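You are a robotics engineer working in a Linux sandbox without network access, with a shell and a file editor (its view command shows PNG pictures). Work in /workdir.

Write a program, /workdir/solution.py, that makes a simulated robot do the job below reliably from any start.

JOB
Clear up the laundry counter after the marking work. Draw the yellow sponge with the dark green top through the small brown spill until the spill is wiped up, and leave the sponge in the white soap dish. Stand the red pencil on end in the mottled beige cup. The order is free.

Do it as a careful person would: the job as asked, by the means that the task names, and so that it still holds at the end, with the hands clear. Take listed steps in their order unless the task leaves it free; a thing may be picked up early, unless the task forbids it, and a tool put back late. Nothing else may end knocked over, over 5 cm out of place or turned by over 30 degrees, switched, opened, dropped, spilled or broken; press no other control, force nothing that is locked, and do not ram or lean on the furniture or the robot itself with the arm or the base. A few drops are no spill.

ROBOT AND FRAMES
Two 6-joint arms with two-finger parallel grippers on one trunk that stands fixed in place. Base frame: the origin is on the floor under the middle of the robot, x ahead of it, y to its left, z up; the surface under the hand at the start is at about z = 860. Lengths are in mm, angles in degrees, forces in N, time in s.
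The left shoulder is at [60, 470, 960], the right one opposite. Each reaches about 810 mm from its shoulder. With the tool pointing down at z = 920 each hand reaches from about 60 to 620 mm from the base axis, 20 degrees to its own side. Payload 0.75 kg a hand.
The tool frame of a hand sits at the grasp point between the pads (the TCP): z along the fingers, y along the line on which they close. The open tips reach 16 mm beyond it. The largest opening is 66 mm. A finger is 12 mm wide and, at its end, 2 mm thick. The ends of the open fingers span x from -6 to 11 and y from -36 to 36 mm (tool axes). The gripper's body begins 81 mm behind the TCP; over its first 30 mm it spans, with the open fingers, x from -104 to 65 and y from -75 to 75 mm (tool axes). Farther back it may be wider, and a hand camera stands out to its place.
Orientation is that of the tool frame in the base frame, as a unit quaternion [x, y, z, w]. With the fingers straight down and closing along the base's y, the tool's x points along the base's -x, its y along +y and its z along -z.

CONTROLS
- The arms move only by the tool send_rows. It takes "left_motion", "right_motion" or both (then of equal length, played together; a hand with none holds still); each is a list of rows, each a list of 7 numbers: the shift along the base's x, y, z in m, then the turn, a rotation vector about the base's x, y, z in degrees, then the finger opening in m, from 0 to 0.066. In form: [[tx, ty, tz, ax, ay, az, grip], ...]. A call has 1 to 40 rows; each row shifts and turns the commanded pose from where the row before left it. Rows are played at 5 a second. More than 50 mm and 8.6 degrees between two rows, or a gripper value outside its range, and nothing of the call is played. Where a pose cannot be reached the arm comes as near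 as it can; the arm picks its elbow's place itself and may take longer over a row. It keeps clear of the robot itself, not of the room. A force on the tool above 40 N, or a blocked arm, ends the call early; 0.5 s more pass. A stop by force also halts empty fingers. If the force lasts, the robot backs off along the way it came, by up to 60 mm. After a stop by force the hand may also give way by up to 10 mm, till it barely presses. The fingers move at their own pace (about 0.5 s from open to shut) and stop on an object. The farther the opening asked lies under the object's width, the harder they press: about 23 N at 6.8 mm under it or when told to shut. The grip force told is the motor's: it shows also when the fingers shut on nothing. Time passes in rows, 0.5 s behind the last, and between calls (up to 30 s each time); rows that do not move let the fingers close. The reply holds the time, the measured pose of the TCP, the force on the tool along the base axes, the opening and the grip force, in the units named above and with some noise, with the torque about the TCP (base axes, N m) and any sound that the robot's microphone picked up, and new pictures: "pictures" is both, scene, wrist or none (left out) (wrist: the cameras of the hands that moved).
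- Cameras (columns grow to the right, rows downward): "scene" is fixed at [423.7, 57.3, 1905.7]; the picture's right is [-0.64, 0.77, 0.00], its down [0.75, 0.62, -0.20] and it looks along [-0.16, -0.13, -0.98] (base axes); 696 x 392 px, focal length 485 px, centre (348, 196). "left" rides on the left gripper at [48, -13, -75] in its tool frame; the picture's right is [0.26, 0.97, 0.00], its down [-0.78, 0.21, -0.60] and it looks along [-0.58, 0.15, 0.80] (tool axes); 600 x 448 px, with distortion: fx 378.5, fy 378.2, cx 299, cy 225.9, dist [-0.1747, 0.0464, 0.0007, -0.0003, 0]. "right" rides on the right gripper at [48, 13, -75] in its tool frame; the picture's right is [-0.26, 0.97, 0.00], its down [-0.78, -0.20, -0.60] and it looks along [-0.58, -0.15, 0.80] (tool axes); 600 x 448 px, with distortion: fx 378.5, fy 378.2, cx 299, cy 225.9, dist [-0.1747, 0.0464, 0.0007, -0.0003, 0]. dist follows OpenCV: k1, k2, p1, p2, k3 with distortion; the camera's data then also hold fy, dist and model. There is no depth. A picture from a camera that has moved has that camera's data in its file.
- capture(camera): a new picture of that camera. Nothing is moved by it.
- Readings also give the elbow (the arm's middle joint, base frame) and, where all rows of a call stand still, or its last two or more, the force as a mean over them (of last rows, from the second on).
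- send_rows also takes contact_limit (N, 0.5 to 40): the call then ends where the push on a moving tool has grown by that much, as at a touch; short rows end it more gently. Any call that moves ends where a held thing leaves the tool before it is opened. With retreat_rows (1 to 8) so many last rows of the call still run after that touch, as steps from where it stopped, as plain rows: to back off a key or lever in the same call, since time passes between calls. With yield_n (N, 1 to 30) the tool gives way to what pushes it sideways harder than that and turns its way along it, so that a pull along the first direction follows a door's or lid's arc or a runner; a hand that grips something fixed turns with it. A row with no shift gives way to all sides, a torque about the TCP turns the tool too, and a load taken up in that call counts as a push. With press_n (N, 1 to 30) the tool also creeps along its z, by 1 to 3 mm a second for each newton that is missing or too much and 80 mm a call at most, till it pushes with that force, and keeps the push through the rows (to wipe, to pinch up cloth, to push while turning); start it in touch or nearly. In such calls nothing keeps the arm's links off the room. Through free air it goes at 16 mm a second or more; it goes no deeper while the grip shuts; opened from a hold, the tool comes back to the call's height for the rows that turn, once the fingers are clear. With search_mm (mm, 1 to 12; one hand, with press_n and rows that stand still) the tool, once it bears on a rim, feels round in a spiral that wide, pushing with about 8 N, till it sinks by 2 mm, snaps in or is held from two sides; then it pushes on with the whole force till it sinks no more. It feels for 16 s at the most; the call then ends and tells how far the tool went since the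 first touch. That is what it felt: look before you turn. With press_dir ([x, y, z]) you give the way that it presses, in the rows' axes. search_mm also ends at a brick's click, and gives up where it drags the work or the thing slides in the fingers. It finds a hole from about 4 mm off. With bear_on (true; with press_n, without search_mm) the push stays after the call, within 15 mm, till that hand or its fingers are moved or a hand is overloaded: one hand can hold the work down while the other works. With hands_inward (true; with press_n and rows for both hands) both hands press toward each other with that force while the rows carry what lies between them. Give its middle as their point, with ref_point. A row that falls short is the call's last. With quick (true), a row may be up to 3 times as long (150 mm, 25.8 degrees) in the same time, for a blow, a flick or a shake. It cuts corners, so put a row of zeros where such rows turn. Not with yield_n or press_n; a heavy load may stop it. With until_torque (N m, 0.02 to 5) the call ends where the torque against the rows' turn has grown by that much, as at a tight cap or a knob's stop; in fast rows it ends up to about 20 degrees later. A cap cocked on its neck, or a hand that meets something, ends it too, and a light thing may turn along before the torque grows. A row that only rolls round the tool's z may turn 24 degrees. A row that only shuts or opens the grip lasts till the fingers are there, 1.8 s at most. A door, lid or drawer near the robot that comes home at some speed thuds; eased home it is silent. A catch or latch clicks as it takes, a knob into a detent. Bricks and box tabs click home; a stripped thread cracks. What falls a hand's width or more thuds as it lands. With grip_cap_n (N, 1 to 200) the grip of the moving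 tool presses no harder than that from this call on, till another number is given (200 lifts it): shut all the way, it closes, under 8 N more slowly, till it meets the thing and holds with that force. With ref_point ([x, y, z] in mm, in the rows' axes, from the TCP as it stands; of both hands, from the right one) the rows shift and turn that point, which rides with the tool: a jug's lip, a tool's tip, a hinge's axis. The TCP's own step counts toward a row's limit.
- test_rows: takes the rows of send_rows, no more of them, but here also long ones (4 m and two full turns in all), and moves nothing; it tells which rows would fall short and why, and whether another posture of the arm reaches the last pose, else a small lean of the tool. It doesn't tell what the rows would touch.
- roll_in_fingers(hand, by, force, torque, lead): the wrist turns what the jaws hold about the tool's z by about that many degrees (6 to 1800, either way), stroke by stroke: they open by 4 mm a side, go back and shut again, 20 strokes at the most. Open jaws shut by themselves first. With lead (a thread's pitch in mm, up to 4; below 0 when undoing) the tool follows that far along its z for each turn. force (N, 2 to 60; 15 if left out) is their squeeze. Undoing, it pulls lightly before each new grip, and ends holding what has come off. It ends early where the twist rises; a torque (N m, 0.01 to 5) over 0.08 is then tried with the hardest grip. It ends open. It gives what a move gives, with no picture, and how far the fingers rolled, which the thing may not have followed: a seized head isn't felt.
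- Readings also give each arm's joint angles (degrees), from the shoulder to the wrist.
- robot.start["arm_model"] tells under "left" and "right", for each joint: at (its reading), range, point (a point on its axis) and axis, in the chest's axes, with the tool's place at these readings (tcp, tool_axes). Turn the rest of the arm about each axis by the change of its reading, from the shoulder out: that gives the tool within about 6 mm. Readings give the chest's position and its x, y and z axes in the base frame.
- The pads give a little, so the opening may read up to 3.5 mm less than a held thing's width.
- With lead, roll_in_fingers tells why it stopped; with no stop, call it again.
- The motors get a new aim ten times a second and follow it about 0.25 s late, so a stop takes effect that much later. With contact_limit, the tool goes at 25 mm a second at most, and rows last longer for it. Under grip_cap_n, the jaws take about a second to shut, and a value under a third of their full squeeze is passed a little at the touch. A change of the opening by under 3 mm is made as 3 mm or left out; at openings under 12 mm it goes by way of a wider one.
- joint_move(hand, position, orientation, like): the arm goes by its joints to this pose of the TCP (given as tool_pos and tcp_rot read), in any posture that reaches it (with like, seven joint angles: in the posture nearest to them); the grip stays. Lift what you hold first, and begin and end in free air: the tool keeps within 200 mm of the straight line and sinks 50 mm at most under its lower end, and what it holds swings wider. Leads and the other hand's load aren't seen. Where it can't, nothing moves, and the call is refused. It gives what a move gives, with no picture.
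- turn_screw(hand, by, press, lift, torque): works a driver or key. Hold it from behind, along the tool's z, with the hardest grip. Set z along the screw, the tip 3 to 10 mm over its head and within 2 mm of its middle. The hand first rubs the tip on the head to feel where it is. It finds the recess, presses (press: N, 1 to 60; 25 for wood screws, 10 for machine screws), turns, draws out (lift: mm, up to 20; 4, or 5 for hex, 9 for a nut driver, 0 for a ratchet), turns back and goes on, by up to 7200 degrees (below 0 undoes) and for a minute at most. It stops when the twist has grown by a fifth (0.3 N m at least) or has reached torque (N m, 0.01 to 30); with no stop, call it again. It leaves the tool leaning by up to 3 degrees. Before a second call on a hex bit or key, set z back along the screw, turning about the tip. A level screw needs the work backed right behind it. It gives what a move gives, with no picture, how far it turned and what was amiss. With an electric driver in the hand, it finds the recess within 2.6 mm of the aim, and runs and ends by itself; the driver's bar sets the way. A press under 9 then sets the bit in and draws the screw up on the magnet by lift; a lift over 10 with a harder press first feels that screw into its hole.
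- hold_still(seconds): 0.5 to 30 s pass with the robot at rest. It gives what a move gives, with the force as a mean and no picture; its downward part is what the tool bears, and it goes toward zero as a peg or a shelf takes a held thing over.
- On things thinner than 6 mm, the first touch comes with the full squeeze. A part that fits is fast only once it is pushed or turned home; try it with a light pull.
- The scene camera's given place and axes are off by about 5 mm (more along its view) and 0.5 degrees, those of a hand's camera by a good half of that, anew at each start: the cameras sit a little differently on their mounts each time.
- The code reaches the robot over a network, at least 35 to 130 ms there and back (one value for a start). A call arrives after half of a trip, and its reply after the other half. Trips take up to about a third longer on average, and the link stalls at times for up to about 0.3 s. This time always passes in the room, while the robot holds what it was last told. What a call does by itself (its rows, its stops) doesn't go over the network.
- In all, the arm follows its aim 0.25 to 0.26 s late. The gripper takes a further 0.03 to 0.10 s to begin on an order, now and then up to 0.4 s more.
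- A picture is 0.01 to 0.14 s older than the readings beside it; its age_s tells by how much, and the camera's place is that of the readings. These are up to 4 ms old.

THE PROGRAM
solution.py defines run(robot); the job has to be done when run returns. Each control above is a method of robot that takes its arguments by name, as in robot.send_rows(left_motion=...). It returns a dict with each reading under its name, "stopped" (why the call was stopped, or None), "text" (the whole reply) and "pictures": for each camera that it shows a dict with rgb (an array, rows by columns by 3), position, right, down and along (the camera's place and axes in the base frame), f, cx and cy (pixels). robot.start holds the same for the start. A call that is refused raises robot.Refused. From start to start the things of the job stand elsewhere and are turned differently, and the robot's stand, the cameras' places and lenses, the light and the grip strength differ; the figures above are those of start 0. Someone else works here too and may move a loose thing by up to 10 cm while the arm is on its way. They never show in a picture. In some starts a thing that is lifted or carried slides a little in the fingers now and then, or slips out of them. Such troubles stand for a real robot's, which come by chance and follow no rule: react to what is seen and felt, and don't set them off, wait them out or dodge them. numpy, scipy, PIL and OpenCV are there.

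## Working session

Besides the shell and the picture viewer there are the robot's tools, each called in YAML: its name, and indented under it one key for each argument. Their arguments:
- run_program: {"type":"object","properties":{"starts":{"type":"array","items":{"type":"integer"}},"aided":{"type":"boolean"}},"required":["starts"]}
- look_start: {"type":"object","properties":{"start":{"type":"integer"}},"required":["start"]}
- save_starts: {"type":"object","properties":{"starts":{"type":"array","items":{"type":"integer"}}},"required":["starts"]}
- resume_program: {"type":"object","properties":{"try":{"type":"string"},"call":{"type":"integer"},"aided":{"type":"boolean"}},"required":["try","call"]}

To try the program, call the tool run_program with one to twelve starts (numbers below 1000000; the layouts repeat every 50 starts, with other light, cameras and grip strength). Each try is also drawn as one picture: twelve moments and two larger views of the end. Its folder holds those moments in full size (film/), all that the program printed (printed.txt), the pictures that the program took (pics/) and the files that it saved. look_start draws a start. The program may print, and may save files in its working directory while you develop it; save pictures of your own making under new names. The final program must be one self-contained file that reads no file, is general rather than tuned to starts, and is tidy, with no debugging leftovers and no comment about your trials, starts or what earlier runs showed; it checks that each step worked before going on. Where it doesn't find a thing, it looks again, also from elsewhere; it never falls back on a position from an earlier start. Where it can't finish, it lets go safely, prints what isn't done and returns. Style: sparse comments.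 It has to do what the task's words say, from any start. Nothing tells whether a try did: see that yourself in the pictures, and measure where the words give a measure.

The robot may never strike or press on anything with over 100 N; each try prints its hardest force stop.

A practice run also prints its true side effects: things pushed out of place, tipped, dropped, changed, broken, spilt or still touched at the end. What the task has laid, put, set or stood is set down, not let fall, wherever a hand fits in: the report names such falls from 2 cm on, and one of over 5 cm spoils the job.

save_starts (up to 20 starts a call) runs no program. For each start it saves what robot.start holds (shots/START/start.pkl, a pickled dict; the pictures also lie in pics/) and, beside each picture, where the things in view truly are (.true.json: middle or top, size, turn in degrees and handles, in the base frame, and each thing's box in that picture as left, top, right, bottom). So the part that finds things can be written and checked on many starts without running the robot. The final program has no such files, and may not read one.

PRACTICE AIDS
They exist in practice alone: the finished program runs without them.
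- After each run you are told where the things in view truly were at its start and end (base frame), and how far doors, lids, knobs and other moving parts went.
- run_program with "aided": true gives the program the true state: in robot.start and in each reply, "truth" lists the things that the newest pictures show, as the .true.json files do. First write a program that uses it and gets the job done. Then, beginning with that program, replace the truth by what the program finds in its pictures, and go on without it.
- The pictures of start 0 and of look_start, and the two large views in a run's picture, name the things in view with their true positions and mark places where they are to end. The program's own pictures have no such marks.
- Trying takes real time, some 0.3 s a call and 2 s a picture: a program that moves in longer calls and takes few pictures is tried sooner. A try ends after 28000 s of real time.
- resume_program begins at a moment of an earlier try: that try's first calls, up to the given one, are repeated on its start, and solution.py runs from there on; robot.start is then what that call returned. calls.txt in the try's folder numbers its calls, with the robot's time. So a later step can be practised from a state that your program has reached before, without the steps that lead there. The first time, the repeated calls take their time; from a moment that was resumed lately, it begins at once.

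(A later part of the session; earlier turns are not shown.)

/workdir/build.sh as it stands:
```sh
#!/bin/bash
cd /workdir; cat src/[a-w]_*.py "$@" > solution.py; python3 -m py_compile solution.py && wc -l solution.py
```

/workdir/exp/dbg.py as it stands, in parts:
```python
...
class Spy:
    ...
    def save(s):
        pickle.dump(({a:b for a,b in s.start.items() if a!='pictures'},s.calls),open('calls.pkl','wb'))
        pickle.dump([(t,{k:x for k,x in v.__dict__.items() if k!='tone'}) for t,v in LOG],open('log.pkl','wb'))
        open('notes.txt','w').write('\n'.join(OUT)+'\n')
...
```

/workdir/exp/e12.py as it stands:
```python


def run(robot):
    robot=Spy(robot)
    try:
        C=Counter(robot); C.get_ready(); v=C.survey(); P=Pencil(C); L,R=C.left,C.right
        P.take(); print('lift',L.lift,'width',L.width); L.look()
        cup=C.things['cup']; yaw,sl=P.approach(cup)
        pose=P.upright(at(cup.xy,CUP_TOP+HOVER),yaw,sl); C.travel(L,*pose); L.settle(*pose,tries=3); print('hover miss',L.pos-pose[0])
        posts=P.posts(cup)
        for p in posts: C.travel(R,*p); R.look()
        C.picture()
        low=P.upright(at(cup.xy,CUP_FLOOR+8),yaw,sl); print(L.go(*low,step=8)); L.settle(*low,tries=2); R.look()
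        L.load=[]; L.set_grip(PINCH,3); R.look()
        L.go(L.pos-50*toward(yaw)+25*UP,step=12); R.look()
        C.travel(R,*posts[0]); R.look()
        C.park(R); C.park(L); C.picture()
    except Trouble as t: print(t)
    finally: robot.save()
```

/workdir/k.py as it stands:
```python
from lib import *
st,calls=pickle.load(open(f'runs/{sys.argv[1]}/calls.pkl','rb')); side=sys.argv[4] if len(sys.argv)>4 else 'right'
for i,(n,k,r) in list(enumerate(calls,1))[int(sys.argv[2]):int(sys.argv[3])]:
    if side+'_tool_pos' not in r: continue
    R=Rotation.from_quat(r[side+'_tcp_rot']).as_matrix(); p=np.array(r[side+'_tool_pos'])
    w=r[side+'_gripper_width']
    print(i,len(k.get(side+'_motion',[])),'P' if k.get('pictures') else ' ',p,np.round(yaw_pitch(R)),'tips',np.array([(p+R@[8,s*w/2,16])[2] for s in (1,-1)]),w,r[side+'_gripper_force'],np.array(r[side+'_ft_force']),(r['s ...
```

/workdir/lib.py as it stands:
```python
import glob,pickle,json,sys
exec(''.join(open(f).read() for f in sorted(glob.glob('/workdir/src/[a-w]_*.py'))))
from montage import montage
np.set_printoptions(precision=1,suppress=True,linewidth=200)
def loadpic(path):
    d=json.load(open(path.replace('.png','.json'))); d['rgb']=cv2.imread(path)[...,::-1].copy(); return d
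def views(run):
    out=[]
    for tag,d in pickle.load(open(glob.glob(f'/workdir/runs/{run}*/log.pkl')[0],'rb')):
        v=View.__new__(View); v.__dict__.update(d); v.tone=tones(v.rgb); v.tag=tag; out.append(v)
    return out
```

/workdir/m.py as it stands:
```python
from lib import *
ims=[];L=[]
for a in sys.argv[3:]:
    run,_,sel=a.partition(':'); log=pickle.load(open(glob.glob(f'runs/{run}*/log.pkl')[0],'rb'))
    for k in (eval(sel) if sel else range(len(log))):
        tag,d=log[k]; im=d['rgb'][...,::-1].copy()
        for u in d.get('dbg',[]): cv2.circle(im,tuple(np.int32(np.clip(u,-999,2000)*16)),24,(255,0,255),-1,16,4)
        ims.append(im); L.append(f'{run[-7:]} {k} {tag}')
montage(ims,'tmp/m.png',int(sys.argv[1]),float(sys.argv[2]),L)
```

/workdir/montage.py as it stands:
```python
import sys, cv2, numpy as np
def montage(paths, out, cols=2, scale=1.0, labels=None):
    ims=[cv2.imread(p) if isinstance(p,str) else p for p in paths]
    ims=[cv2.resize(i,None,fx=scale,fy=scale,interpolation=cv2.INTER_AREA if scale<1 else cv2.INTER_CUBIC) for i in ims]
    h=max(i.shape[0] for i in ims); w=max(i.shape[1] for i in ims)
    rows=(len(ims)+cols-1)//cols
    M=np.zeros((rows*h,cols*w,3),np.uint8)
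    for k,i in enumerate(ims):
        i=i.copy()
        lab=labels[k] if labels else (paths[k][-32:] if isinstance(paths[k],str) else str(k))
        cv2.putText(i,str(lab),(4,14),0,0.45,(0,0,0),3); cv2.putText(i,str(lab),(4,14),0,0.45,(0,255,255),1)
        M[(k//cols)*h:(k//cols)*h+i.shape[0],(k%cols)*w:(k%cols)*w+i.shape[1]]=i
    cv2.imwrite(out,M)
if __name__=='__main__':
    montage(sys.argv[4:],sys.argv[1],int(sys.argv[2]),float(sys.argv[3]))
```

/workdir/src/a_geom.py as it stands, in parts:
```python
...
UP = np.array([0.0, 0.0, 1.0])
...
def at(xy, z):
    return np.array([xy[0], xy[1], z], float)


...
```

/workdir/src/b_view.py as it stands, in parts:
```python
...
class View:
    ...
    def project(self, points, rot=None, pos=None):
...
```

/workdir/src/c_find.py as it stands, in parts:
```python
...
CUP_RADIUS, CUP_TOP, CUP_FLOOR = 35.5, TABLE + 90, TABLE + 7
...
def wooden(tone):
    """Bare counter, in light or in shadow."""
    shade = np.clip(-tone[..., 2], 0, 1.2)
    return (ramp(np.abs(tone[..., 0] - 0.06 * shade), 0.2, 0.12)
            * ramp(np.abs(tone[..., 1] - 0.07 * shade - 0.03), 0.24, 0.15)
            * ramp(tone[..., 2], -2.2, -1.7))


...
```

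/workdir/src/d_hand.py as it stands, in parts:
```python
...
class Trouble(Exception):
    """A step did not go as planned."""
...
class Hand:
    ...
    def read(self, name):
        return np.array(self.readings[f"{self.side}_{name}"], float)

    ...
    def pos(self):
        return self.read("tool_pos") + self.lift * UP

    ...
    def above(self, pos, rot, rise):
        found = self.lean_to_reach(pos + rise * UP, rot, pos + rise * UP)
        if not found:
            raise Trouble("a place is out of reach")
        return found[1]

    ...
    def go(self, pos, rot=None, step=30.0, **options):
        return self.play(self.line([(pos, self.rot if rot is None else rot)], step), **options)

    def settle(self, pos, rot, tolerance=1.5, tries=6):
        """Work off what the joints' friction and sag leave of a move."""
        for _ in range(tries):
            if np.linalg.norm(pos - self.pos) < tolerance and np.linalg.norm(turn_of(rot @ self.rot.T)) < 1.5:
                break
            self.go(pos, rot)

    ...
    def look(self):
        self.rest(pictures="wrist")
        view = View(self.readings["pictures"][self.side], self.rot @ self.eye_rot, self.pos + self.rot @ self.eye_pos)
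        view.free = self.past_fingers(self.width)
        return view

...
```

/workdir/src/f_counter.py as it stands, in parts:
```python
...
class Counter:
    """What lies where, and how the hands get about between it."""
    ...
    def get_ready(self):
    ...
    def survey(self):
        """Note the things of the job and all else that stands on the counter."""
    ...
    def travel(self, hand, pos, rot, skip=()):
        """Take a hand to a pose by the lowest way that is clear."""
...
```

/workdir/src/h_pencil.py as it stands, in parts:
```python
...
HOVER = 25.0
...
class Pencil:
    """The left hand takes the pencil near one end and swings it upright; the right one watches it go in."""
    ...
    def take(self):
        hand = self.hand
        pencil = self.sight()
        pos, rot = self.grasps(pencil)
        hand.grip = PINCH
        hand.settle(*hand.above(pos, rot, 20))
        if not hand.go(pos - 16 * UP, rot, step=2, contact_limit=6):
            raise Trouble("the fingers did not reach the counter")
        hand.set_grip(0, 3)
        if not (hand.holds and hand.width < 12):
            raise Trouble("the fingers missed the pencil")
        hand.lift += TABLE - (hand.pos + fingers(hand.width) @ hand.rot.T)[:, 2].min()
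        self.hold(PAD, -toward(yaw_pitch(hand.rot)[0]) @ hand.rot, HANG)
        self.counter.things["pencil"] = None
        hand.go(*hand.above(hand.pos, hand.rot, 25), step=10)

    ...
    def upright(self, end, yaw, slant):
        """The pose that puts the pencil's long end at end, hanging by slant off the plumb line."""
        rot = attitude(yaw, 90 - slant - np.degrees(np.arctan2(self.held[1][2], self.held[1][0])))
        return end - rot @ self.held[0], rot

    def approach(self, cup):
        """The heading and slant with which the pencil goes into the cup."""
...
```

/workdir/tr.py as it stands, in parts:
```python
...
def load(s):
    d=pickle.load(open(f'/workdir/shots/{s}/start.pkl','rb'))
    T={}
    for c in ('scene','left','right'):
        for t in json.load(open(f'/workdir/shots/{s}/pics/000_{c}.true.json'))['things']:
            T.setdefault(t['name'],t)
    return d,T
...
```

```bash
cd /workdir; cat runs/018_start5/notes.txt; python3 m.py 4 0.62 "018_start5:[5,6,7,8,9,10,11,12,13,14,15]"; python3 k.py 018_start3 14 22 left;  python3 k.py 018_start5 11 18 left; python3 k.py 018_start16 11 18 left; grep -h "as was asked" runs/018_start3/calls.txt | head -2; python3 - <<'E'
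import pickle
st,calls=pickle.load(open('/workdir/runs/018_start3/calls.pkl','rb')); print(calls[19][2]['text'][:1500])
E
```

```text
0 call 2 <module>/run/get_ready left [ 283.1  302.9 1139.4] [0. 0.] 65.9 0.1
1 call 4 <module>/run/get_ready left [ 228.9  471.4 1132.1] [0. 0.] 65.9 0.0
2 call 6 <module>/run/get_ready right [ 286.  -298.  1138.2] [-0. -0.] 65.9 0.0
3 call 8 <module>/run/get_ready right [ 228.7 -471.7 1132.5] [-0.  1.] 65.9 0.0
4 call 9 scene
5 call 11 take/sight/vantage left [341.3 179.2 964.2] [-23.  -1.] 65.9 0.0
6 call 13 run/take/sight left [433.9 146.2 910.9] [-29.   0.] 65.9 0.2
     fit_pencil {'xy': array([387.8, 171.5]), 'yaw': np.float64(-29.27), 'score': np.float64(1.0)}
7 call 18 _run_code/<module>/run left [426.5 148.2 906.5] [-30.   0.] 7.4 33.2
8 call 22 _run_code/<module>/run right [ 422.5   57.3 1016.6] [52. 37.] 65.9 0.0
9 call 24 _run_code/<module>/run right [ 511.5  -18.1 1037.4] [82. 39.] 65.9 0.1
10 call 25 scene
11 call 29 _run_code/<module>/run right [ 512.3  -18.1 1037.6] [82. 39.] 65.9 0.0
12 call 31 _run_code/<module>/run right [ 512.5  -18.1 1037.5] [82. 39.] 65.9 0.1
13 call 33 _run_code/<module>/run right [ 512.6  -18.1 1037.4] [82. 39.] 65.9 0.2
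14 call 35 _run_code/<module>/run right [ 423.9   59.4 1036.1] [53. 38.] 65.9 0.0
15 call 38 scene
15 1   [432.9 125.8 896.8] [-186.    0.] tips [878.  884.2] 30.0 0.1 [ 18.8 -19.6  -1.2] 
16 1   [433.9 125.1 895.6] [-186.    0.] tips [876.7 883.1] 30.0 0.0 [-16.4  17.6  -2.5] 
17 1   [435.4 124.3 898.5] [-186.   -0.] tips [879.8 886. ] 30.0 0.2 [ 18.8 -19.4  -1.4] 
18 1   [435.2 124.6 898.6] [-186.   -0.] tips [879.9 886. ] 30.0 0.0 [ 0.2 -1.1  3.9] 
19 1   [435.5 126.  896.1] [-186.    0.] tips [877.2 883.7] 30.0 0.1 [-16.4  16.1  -1.3] 
20 18   [436.4 125.6 890.8] [-186.    0.] tips [871.9 878.4] 30.0 0.1 [-11.8  11.6  -3.6] stopped in row 5 (left hand): the force on the tool changed 
21 3   [436.3 125.7 893.4] [-186.    1.] tips [877.7 877.7] 0.0 25.8 [-11.8  12.4  -3.4] 
12 4   [432.9 146.9 911.5] [-29.   0.] tips [895.4 895.5] 65.9 0.1 [-13.7  10.1  -1.9] 
13 1 P [433.9 146.2 910.9] [-29.   0.] tips [894.8 894.9] 65.9 0.2 [-13.7  11.2  -2.3] 
14 1   [428.5 149.8 896.7] [-29.   0.] tips [880.7 880.7] 30.0 0.0 [ 17.1 -12.9  -0.1] 
15 19   [426.8 148.8 874. ] [-29.   0.] tips [857.9 857.9] 30.0 0.1 [ 1.1 -0.6 -1.3] stopped in row 15 (left hand): the force on the tool changed
16 3   [424.6 150.3 874.6] [-29.  -0.] tips [858.7 858.6] 7.4 33.5 [-9.4  9.5  0. ] 
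17 3   [426.4 148.3 904.6] [-30.   0.] tips [888.6 888.6] 7.4 33.2 [ 0.8 -0.7 -9.4] 
18 1 P [426.5 148.2 905.1] [-30.   0.] tips [889.1 889.1] 7.4 33.2 [ 0.7 -0.6 -8. ] 
12 5   [422.   51.5 912.3] [-18.  -1.] tips [896.5 896.3] 66.0 0.0 [-17.6  20.8  -4.1] 
13 1 P [422.3  50.7 912.6] [-18.  -1.] tips [896.7 896.7] 66.0 0.2 [-19.2  21.2  -4.7] 
14 1   [425.5  52.2 898.2] [-18.   0.] tips [882.1 882.2] 29.9 0.0 [ 20.6 -23.5   1.5] 
15 1   [424.5  53.5 897.1] [-18.   0.] tips [881.  881.1] 29.9 0.0 [ 16.5 -19.2   1. ] 
16 19   [424.1  55.4 889.9] [-18.   0.] tips [873.9 873.9] 29.9 0.1 [-5.5  7.  -2.2] stopped in row 5 (left hand): the force on the tool changed 
17 3   [423.7  55.7 896.4] [-18.  -0.] tips [880.4 880.4] 0.0 15.9 [-16.6  19.5  -2.5] 
clock: 32.0
left_tool_pos: [436.4, 125.6, 890.8]
left_tcp_rot: [0.993, -0.051, 0.002, -0.11]
left_ft_force: [-11.8, 11.6, -3.6]
left_wrist_torque: [-0.32, -0.25, -0.05]
left_gripper_width: 30.0
left_gripper_force: 0.1
left_joint angles: [46.1, 41.7, 0.0, 59.6, -9.4, 87.2, -138.6]
left_elbow: [228.9, 294.2, 1144.1]
right_tool_pos: [228.9, -469.6, 1131.8]
right_tcp_rot: [0.002, 1.0, 0.001, 0.004]
right_ft_force: [2.1, 2.2, 3.2]
right_wrist_torque: [0.01, 0.25, 0.0]
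right_gripper_width: 66.0
right_gripper_force: 0.1
right_joint angles: [0.0, -34.1, 0.0, 106.7, 0.1, 107.0, 0.3]
right_elbow: [-59.0, -470.0, 1242.0]
left joints allow a turn about the tool's z of: [30.0, -310.0]
chest position: [-0.0, -0.0, 960.1]
chest axes: [[1.0, 0.0, 0.0], [0.0, 1.0, 0.0], [0.0, 0.0, 1.0]]
stopped in row 5 (left hand): the force on the tool changed by as much as was asked; the commanded pose now lies on the row's line, as far along as the tool got
```

View /workdir/tmp/m.png

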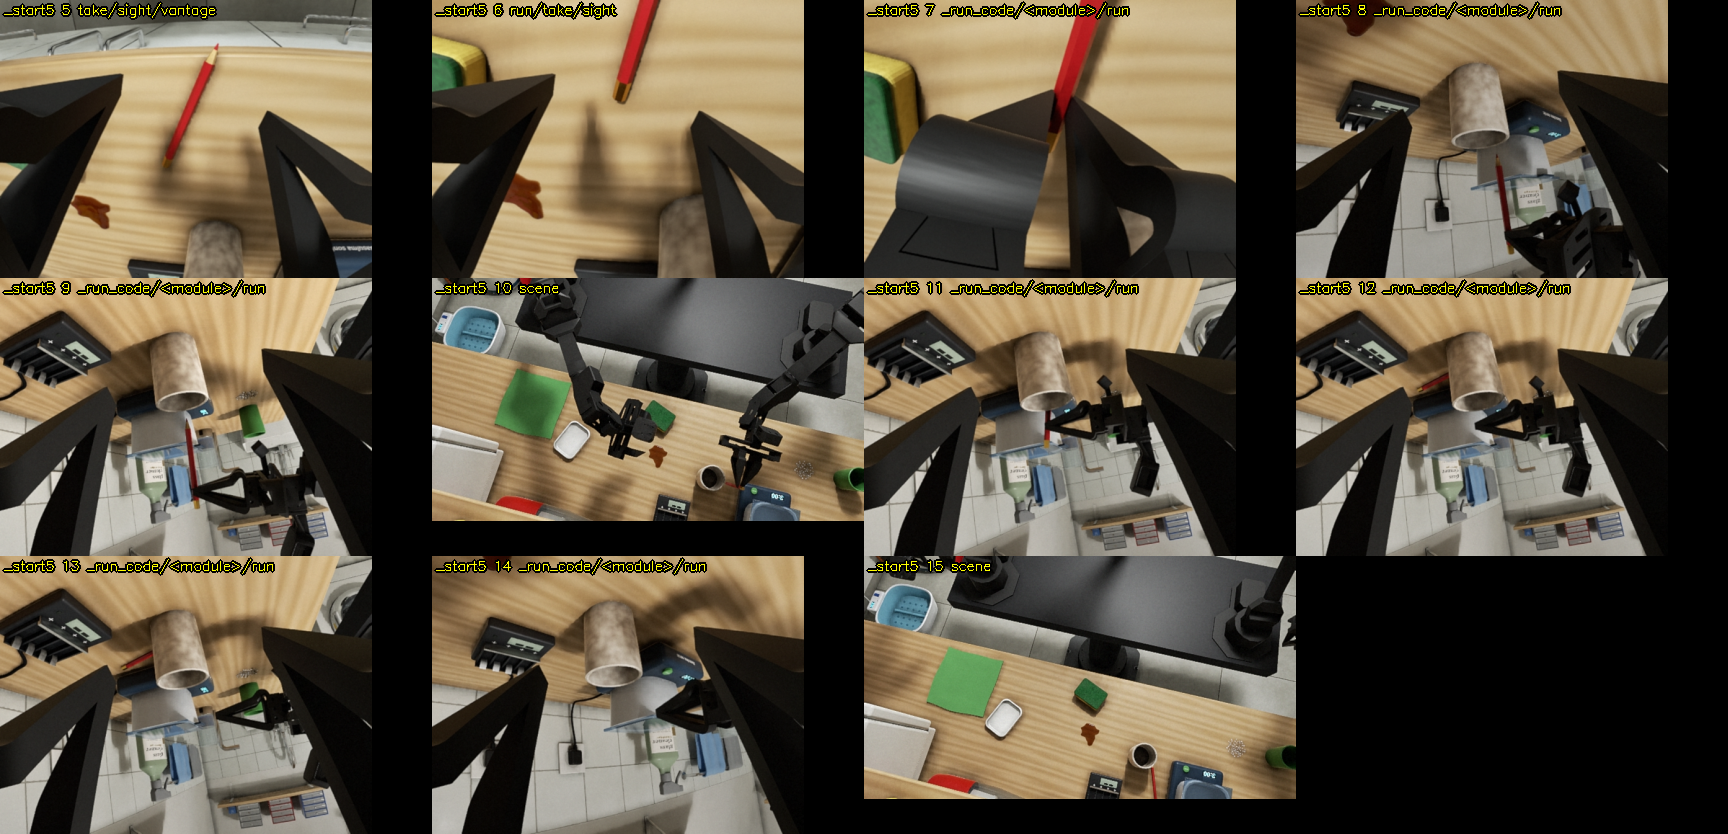

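```bash
cd /workdir && python3 - <<'E'
p='/workdir/src/h_pencil.py'; s=open(p).read()
s=s.replace('''        hand.settle(*hand.above(pos, rot, 20))
        if not hand.go(pos - 16 * UP, rot, step=2, contact_limit=6):
            raise Trouble("the fingers did not reach the counter")
''','''        hand.settle(*hand.above(pos, rot, 20), tolerance=2.5, tries=3)
        for beyond in (12, 20, 28):  # the soft joints turn this into a touch of a few newtons
            hand.go(pos - beyond * UP, rot, step=6)
            if hand.pos[2] > pos[2] - beyond + 5:
                break
''')
open(p,'w').write(s)
E
cat > exp/e12.py <<'E'


def run(robot):
    robot=Spy(robot)
    try:
        C=Counter(robot); C.get_ready(); v=C.survey(); P=Pencil(C); L,R=C.left,C.right
        P.take(); print('lift',round(L.lift,1),'width',L.width); L.look()
        cup=C.things['cup']; yaw,sl=P.approach(cup); print(cup.xy)
        pose=P.upright(at(cup.xy,CUP_TOP+HOVER),yaw,sl); C.travel(L,*pose); L.settle(*pose,tries=3)
        posts=P.posts(cup)
        for p in posts: C.travel(R,*p); R.look()
    except Trouble as t: print(t)
    finally: robot.save()
E
./build.sh exp/dbg.py exp/e12.py
```

```text
1322 solution.py
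```

run_program:
  starts: [3,16,19,11,20]
  aided: true

```text
start 3: the program ran to its end; ended at 54 s after 29 calls; force stops 0; side effects: eye pencil is still touched; bath sponge was laid on the spill, not wiped over it; picture: runs/019_start3/film.png
truly, at the start (base frame, mm): sponge middle [391.0, -100.0, 876.0]; soap dish middle [529.0, -221.0, 868.0], turned -105.0 degrees; eye pencil middle [490.0, 125.0, 864.0], turned -97.0 degrees; brush cup middle [394.0, 211.0, 905.0], turned 16.0 degrees; ultrasonic cleaner start button middle [521.0, 320.0, 909.0], slid to -0.0 (shut 0.0, open 4.0); ultrasonic cleaner lid middle [608.0, 360.0, 984.0], turned to -0.0 degrees (shut 0.0, open 105.0)
truly, at the end (base frame, mm): sponge middle [391.0, -100.0, 876.0]; soap dish middle [529.0, -221.0, 868.0], turned -105.0 degrees; eye pencil middle [395.0, 206.0, 1038.0], turned 1.0 degrees; brush cup middle [394.0, 211.0, 905.0], turned 16.0 degrees; ultrasonic cleaner start button middle [521.0, 320.0, 909.0], slid to -0.0 (shut 0.0, open 4.0); ultrasonic cleaner lid middle [608.0, 360.0, 984.0], turned to -0.0 degrees (shut 0.0, open 105.0); ultrasonic cleaner middle [592.0, 360.0, 920.0], turned -90.0 degrees; battery charger middle [650.0, 100.0, 875.0], turned -90.0 degrees; battery charger spring contact middle [689.0, 131.0, 886.0], slid to -0.0 (shut 0.0, open 4.0); battery charger spring contact middle [689.0, 110.0, 886.0], slid to -0.0 (shut 0.0, open 4.0); battery charger spring contact middle [689.0, 89.0, 886.0], slid to -0.0 (shut 0.0, open 4.0); battery charger spring contact middle [689.0, 68.0, 886.0], slid to -0.0 (shut 0.0, open 4.0); mixing cup middle [420.0, 600.0, 903.0], turned -90.0 degrees
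truly, parts that move: ultrasonic cleaner start button slides from 0 (shut) to 4 (open) mm: -0 at the start, -0 to -0 on the way, -0 at the end; ultrasonic cleaner lid turns from 0 (shut) to 105 (open) degrees: -0 at the start, -0 to -0 on the way, -0 at the end; towel warmer door turns from 0 (shut) to 110 (open) degrees: 0 at the start, 0 to 0 on the way, 0 at the end; battery charger spring contact slides from 0 (shut) to 4 (open) mm: -0 at the start, -0 to -0 on the way, -0 at the end
lift 0.1 width 7.5
[392.  205.9]

start 16: the program ran to its end; ended at 52 s after 27 calls; force stops 0; side effects: eye pencil is still touched; bath sponge was laid on the spill, not wiped over it; picture: runs/019_start16/film.png
truly, at the start (base frame, mm): sponge middle [384.0, -56.0, 876.0]; soap dish middle [573.0, -92.0, 868.0], turned 155.0 degrees; eye pencil middle [379.0, 67.0, 864.0], turned -107.0 degrees; brush cup middle [446.0, 364.0, 905.0], turned -145.0 degrees; ultrasonic cleaner start button middle [571.0, 370.0, 909.0], slid to -0.0 (shut 0.0, open 4.0); ultrasonic cleaner lid middle [658.0, 410.0, 984.0], turned to -0.0 degrees (shut 0.0, open 105.0)
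truly, at the end (base frame, mm): sponge middle [384.0, -56.0, 876.0]; soap dish middle [573.0, -92.0, 868.0], turned 155.0 degrees; eye pencil middle [451.0, 355.0, 1040.0], turned -157.0 degrees; brush cup middle [446.0, 364.0, 905.0], turned -145.0 degrees; ultrasonic cleaner start button middle [571.0, 370.0, 909.0], slid to -0.0 (shut 0.0, open 4.0); ultrasonic cleaner lid middle [658.0, 410.0, 984.0], turned to -0.0 degrees (shut 0.0, open 105.0); ultrasonic cleaner middle [642.0, 410.0, 920.0], turned -90.0 degrees; mixing cup middle [470.0, 650.0, 903.0], turned -90.0 degrees; battery charger middle [700.0, 150.0, 875.0], turned -90.0 degrees
truly, parts that move: ultrasonic cleaner start button slides from 0 (shut) to 4 (open) mm: -0 at the start, -0 to -0 on the way, -0 at the end; ultrasonic cleaner lid turns from 0 (shut) to 105 (open) degrees: -0 at the start, -0 to -0 on the way, -0 at the end; towel warmer door turns from 0 (shut) to 110 (open) degrees: 0 at the start, 0 to 0 on the way, 0 at the end; battery charger spring contact slides from 0 (shut) to 4 (open) mm: -0 at the start, -0 to -0 on the way, -0 at the end; cleaning cupboard left door turns from 0 (shut) to 100 (open) degrees: 0 at the start, 0 to 0 on the way, 0 at the end; cleaning cupboard right door turns from 0 (shut) to 100 (open) degrees: 0 at the start, 0 to 0 on the way, 0 at the end
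lift -0.3 width 7.5
[452.5 359. ]

start 19: the program ran to its end; ended at 49 s after 26 calls; force stops 0; side effects: eye pencil is still touched; bath sponge was laid on the spill, not wiped over it; picture: runs/019_start19/film.png
truly, at the start (base frame, mm): sponge middle [413.0, -89.0, 876.0]; soap dish middle [557.0, -218.0, 868.0], turned 16.0 degrees; eye pencil middle [532.0, 156.0, 864.0], turned 10.0 degrees; brush cup middle [342.0, 279.0, 905.0], turned 73.0 degrees; ultrasonic cleaner start button middle [521.0, 320.0, 909.0], slid to -0.0 (shut 0.0, open 4.0); green wiping cloth middle [412.0, -422.0, 863.0], its own corners [[313.0, -318.0, 863.0], [307.0, -516.0, 863.0], [506.0, -522.0, 864.0], [512.0, -325.0, 865.0]], 100% lying open; ultrasonic cleaner lid middle [608.0, 360.0, 984.0], turned to -0.0 degrees (shut 0.0, open 105.0)
truly, at the end (base frame, mm): sponge middle [413.0, -89.0, 876.0]; soap dish middle [557.0, -218.0, 868.0], turned 16.0 degrees; eye pencil middle [348.0, 290.0, 1038.0], turned 19.0 degrees; brush cup middle [342.0, 279.0, 905.0], turned 73.0 degrees; ultrasonic cleaner start button middle [521.0, 320.0, 909.0], slid to -0.0 (shut 0.0, open 4.0); ultrasonic cleaner lid middle [608.0, 360.0, 984.0], turned to -0.0 degrees (shut 0.0, open 105.0); ultrasonic cleaner middle [592.0, 360.0, 920.0], turned -90.0 degrees; mixing cup middle [420.0, 600.0, 903.0], turned -90.0 degrees; battery charger middle [650.0, 100.0, 875.0], turned -90.0 degrees; battery charger spring contact middle [689.0, 89.0, 886.0], slid to -0.0 (shut 0.0, open 4.0); battery charger spring contact middle [689.0, 110.0, 886.0], slid to -0.0 (shut 0.0, open 4.0); battery charger spring contact middle [689.0, 68.0, 886.0], slid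 to -0.0 (shut 0.0, open 4.0); battery charger spring contact middle [689.0, 131.0, 886.0], slid to -0.0 (shut 0.0, open 4.0)
truly, parts that move: ultrasonic cleaner start button slides from 0 (shut) to 4 (open) mm: -0 at the start, -0 to -0 on the way, -0 at the end; ultrasonic cleaner lid turns from 0 (shut) to 105 (open) degrees: -0 at the start, -0 to -0 on the way, -0 at the end; towel warmer door turns from 0 (shut) to 110 (open) degrees: 0 at the start, 0 to 0 on the way, 0 at the end; battery charger spring contact slides from 0 (shut) to 4 (open) mm: -0 at the start, -0 to -0 on the way, -0 at the end
lift 0.6 width 7.6
[340.7 283.3]

start 11: the program ran to its end; ended at 47 s after 24 calls; force stops 0; side effects: eye pencil is still touched; bath sponge was laid on the spill, not wiped over it; picture: runs/019_start11/film.png
truly, at the start (base frame, mm): sponge middle [523.0, -86.0, 876.0]; soap dish middle [589.0, -214.0, 868.0], turned -24.0 degrees; eye pencil middle [433.0, 217.0, 864.0], turned 172.0 degrees; brush cup middle [499.0, 197.0, 905.0], turned 5.0 degrees; ultrasonic cleaner start button middle [571.0, 320.0, 909.0], slid to -0.0 (shut 0.0, open 4.0)
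truly, at the end (base frame, mm): sponge middle [523.0, -86.0, 876.0]; soap dish middle [589.0, -214.0, 868.0], turned -24.0 degrees; eye pencil middle [512.0, 183.0, 1036.0], turned 34.0 degrees; brush cup middle [499.0, 197.0, 905.0], turned 5.0 degrees; ultrasonic cleaner start button middle [571.0, 320.0, 909.0], slid to -0.0 (shut 0.0, open 4.0); ultrasonic cleaner lid middle [658.0, 360.0, 984.0], turned to -0.0 degrees (shut 0.0, open 105.0); ultrasonic cleaner middle [642.0, 360.0, 920.0], turned -90.0 degrees; battery charger middle [700.0, 100.0, 875.0], turned -90.0 degrees; battery charger spring contact middle [739.0, 131.0, 886.0], slid to -0.0 (shut 0.0, open 4.0); battery charger spring contact middle [739.0, 110.0, 886.0], slid to -0.0 (shut 0.0, open 4.0); battery charger spring contact middle [739.0, 89.0, 886.0], slid to -0.0 (shut 0.0, open 4.0); battery charger spring contact middle [739.0, 68.0, 886.0], slid to -0.0 (shut 0.0, open 4.0); battery charger cord middle [870.0, 135.0, 891.0]; battery charger plug middle [938.0, 140.0, 1020.0], turned -90.0 degrees
truly, parts that move: ultrasonic cleaner start button slides from 0 (shut) to 4 (open) mm: -0 at the start, -0 to -0 on the way, -0 at the end; ultrasonic cleaner lid turns from 0 (shut) to 105 (open) degrees: -0 at the start, -0 to -0 on the way, -0 at the end; towel warmer door turns from 0 (shut) to 110 (open) degrees: 0 at the start, 0 to 0 on the way, 0 at the end; cleaning cupboard left door turns from 0 (shut) to 100 (open) degrees: 0 at the start, 0 to 0 on the way, 0 at the end; battery charger spring contact slides from 0 (shut) to 4 (open) mm: -0 at the start, -0 to -0 on the way, -0 at the end
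lift 1.0 width 7.7
[502.  187.1]

start 20: the program ran to its end; ended at 46 s after 24 calls; force stops 0; side effects: eye pencil is still touched; bath sponge was laid on the spill, not wiped over it; picture: runs/019_start20/film.png
truly, at the start (base frame, mm): sponge middle [328.0, -136.0, 876.0]; soap dish middle [608.0, -174.0, 868.0], turned 172.0 degrees; eye pencil middle [324.0, 142.0, 864.0], turned 15.0 degrees; brush cup middle [421.0, 257.0, 905.0], turned -51.0 degrees; ultrasonic cleaner start button middle [521.0, 270.0, 909.0], slid to -0.0 (shut 0.0, open 4.0); ultrasonic cleaner lid middle [608.0, 310.0, 984.0], turned to -0.0 degrees (shut 0.0, open 105.0)
truly, at the end (base frame, mm): sponge middle [328.0, -136.0, 876.0]; soap dish middle [608.0, -174.0, 868.0], turned 172.0 degrees; eye pencil middle [406.0, 231.0, 1019.0], turned 14.0 degrees; brush cup middle [421.0, 257.0, 905.0], turned -51.0 degrees; ultrasonic cleaner start button middle [521.0, 270.0, 909.0], slid to -0.0 (shut 0.0, open 4.0); ultrasonic cleaner lid middle [608.0, 310.0, 984.0], turned to -0.0 degrees (shut 0.0, open 105.0); ultrasonic cleaner middle [592.0, 310.0, 920.0], turned -90.0 degrees; battery charger middle [650.0, 50.0, 875.0], turned -90.0 degrees; mixing cup middle [420.0, 550.0, 903.0], turned -90.0 degrees
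truly, parts that move: ultrasonic cleaner start button slides from 0 (shut) to 4 (open) mm: -0 at the start, -0 to -0 on the way, -0 at the end; ultrasonic cleaner lid turns from 0 (shut) to 105 (open) degrees: -0 at the start, -0 to -0 on the way, -0 at the end; towel warmer door turns from 0 (shut) to 110 (open) degrees: 0 at the start, 0 to 0 on the way, 0 at the end; battery charger spring contact slides from 0 (shut) to 4 (open) mm: -0 at the start, -0 to -0 on the way, -0 at the end; cleaning cupboard left door turns from 0 (shut) to 100 (open) degrees: 0 at the start, 0 to 0 on the way, 0 at the end
lift -2.1 width 6.1
[412.8 240.1]
```

```bash
cd /workdir && python3 m.py 5 0.6 "019_start3:[5,6,7,8,9]" "019_start16:[5,6,7,8,9]" "019_start19:[5,6,7,8,9]" "019_start11:[5,6,7,8,9]" "019_start20:[5,6,7,8,9]"; cat runs/019_start20/notes.txt | tail -6; python3 k.py 019_start20 12 22 left
```

```text
5 call 11 take/sight/vantage left [315.6 201.5 964. ] [-75.  -0.] 66.0 0.2
6 call 13 run/take/sight left [324.3  85.1 910.8] [-78.  -0.] 66.0 0.0
     fit_pencil {'xy': array([324.3, 125.8]), 'yaw': np.float64(-77.98), 'score': np.float64(1.0)}
7 call 18 _run_code/<module>/run left [339.   73.7 914.4] [-78.   3.] 6.1 27.4
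8 call 22 _run_code/<module>/run right [ 267.2  111.5 1045.9] [54. 29.] 66.0 0.1
9 call 24 _run_code/<module>/run right [ 352.3   52.4 1059.7] [84. 31.] 66.0 0.0
13 1 P [324.3  85.1 910.8] [-78.  -0.] tips [894.7 895. ] 66.0 0.0 [-8.8 13.3 -0.2] 
14 1   [332.   79.4 895.8] [-78.  -0.] tips [879.8 879.8] 30.0 0.1 [-10.4  13.   -0.7] 
15 6   [335.1  79.9 878.5] [-79.   1.] tips [862.5 862.2] 30.6 1.0 [ 0.3 -1.4 24.1] 
16 3   [331.   75.6 878.3] [-79.   2.] tips [862.1 862.1] 6.1 25.9 [-2.2 -2.9 21.5] 
17 4   [338.6  73.6 915.8] [-78.   3.] tips [899.4 899.3] 6.1 27.5 [-0.9 -0.5 -8.8] 
18 1 P [339.   73.7 916.5] [-78.   3.] tips [900.1 900. ] 6.1 27.4 [-0.5 -0.1 -8.3] 
19 31   [ 411.3  247.9 1093.8] [-73.  92.] tips [1086.4 1086.4] 5.2 26.7 [12.1 -1.3 -3.5] 
20 1   [ 408.6  252.  1087.7] [-73.  92.] tips [1080.3 1080.3] 5.1 26.8 [ 1.7 -2.2  5.8] 
21 0   [ 408.3  252.4 1085.5] [-73.  92.] tips [1078.  1078.1] 5.1 26.7 [-2.5 -1.4  3.6] 
22 0 P [ 408.3  252.4 1085.4] [-73.  92.] tips [1078. 1078.] 5.1 27.1 [-1.1 -1.7  2. ] 
```

View /workdir/tmp/m.png

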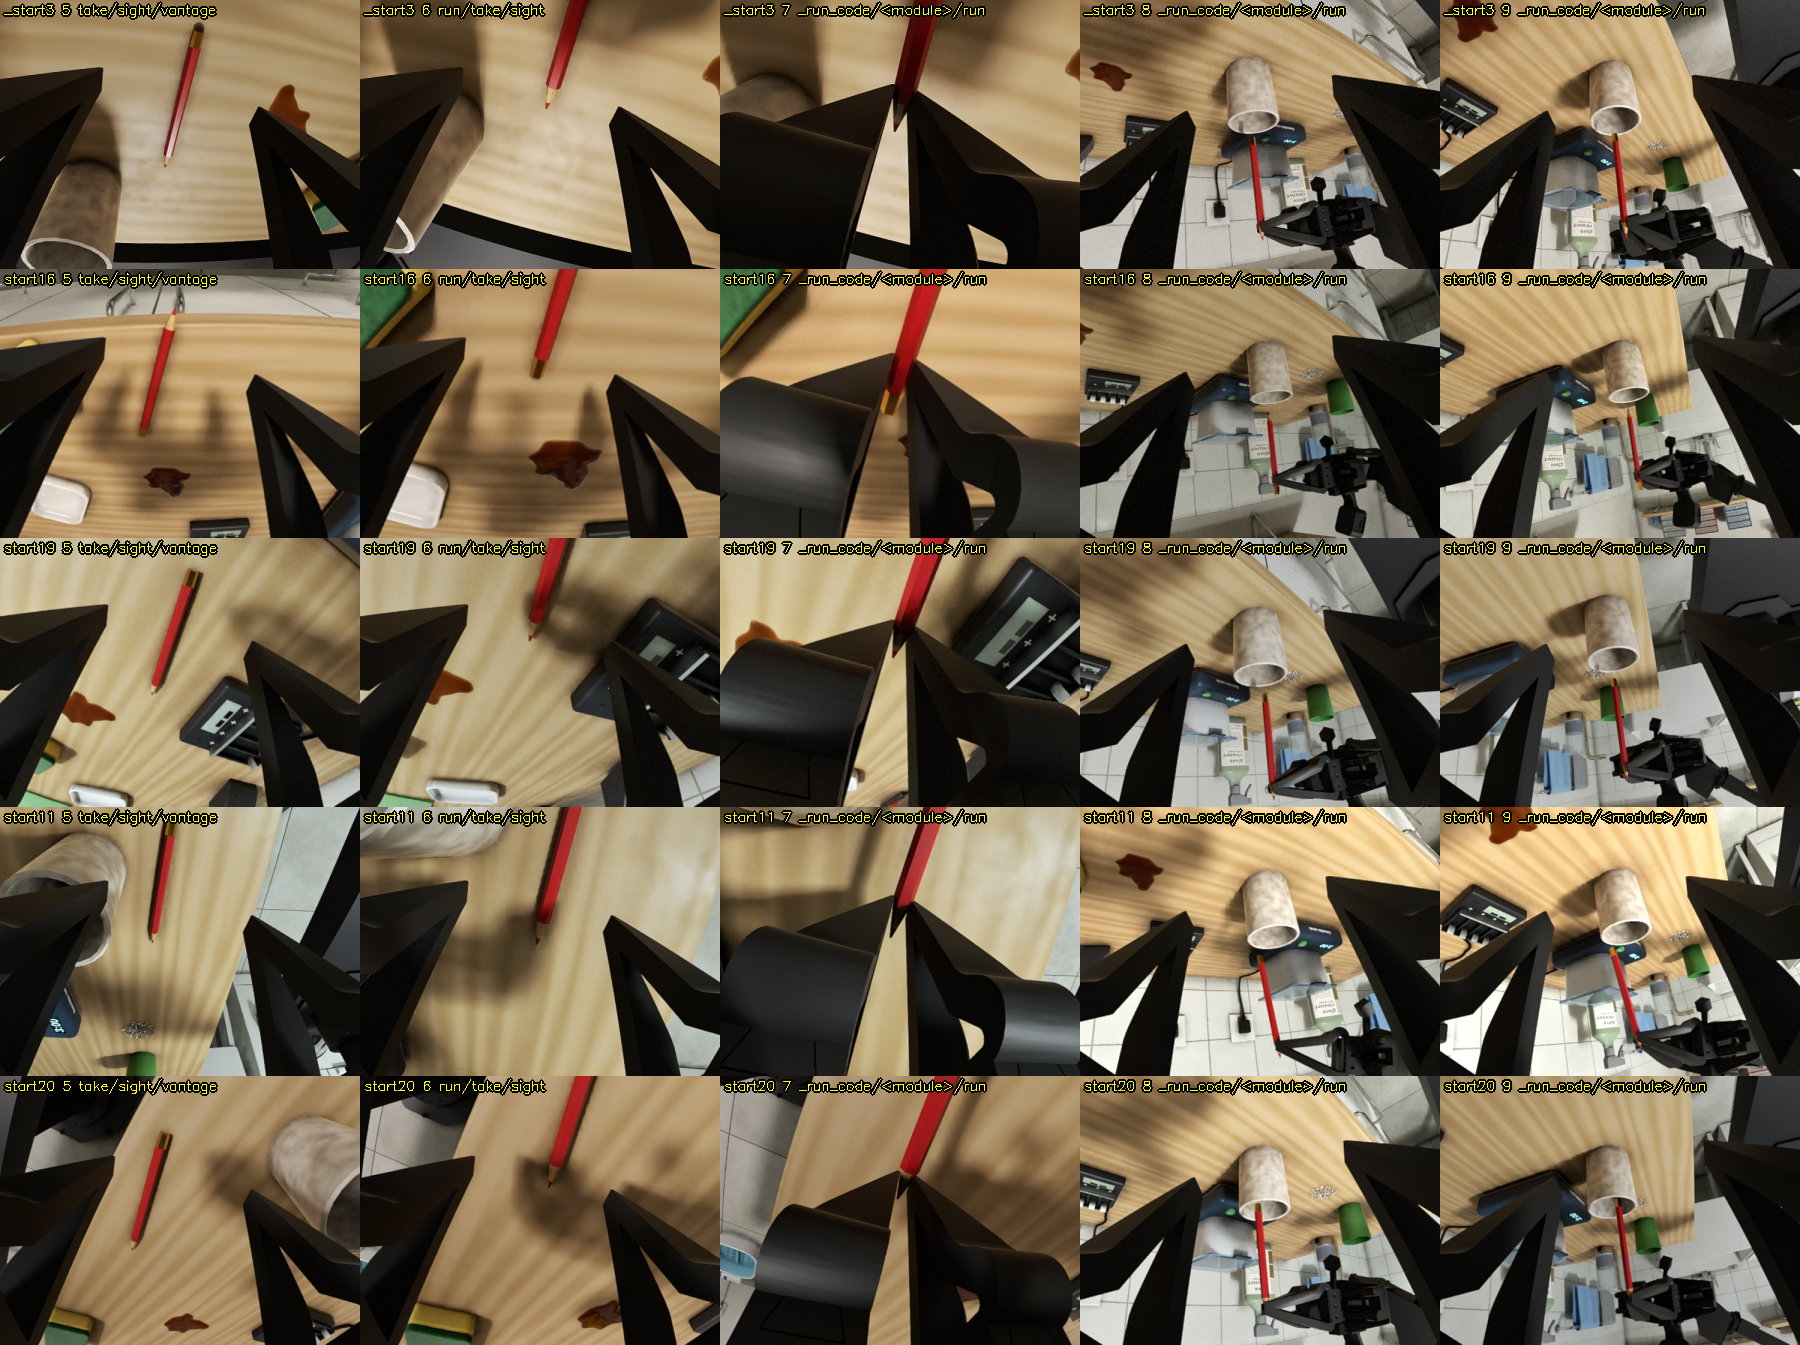

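```bash
cd /workdir && for s in 3 16 19 11; do python3 k.py 019_start$s 13 22 left | awk '$2==6||$2==7||$2==3' | head -2; done; cat > u1.py <<'E'
from lib import *
ims=[]
for run,ks in (('018_start5',(8,)),('019_start3',(9,)),('019_start16',(8,)),('019_start19',(9,)),('019_start11',(8,)),('019_start20',(9,))):
    V=views(run)
    for k in ks:
        v=V[k]; c=[t for t in v.truth if t['name']=='brush cup'][0]['centre']; u=v.project(at(c,925)).astype(int)
        sl=(slice(max(u[1]-100,0),max(u[1]-100,0)+220),slice(u[0]-100,u[0]+100))
        g=lambda a: cv2.cvtColor(np.uint8(255*np.clip(a[sl],0,1)),cv2.COLOR_GRAY2BGR)
        ims.append([v.rgb[sl][...,::-1].copy(),g(0.6-v.tone[...,1]*1.5-0.3),g(1-wooden(v.tone)),g(0.7+v.tone[...,2]*0.6)])
montage([r[i] for i in range(4) for r in ims],'tmp/m.png',6,1.3,['']*24)
E
python3 u1.py
```

```text
18 6   [435.9 124.8 878.6] [-186.   -0.] tips [860.1 865.9] 28.8 0.1 [ 5.9 -7.5 21.2] 
19 3   [434.9 120.4 876.9] [-186.   -1.] tips [860.6 862. ] 7.5 32.8 [ 0.6 -3.2 13.5] 
16 6   [423.4  54.  876.6] [-19.   1.] tips [860.5 860.5] 28.6 0.1 [ 6.7 -7.1 22.3] 
17 3   [422.3  50.1 876.5] [-19.   1.] tips [860.3 860.4] 7.8 20.1 [  9.3 -12.3  20.9] 
15 6   [541.2 103.4 877.8] [-83.   6.] tips [862.9 859.4] 31.0 1.8 [ 8.4 -4.5 18. ] 
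16 3   [538.7 100.4 876.8] [-83.   6.] tips [860.5 859.7] 7.6 23.9 [ 4.4 -3.1 13.4] 
14 3   [439.7 272.1 895.6] [ 86. -15.] tips [882.3 882.1] 30.1 0.0 [-14.3   5.4  -0.4] 
15 6   [443.9 272.  875.2] [ 86. -16.] tips [861.8 862. ] 27.5 0.2 [ 0.7  3.2 25.2] 
```

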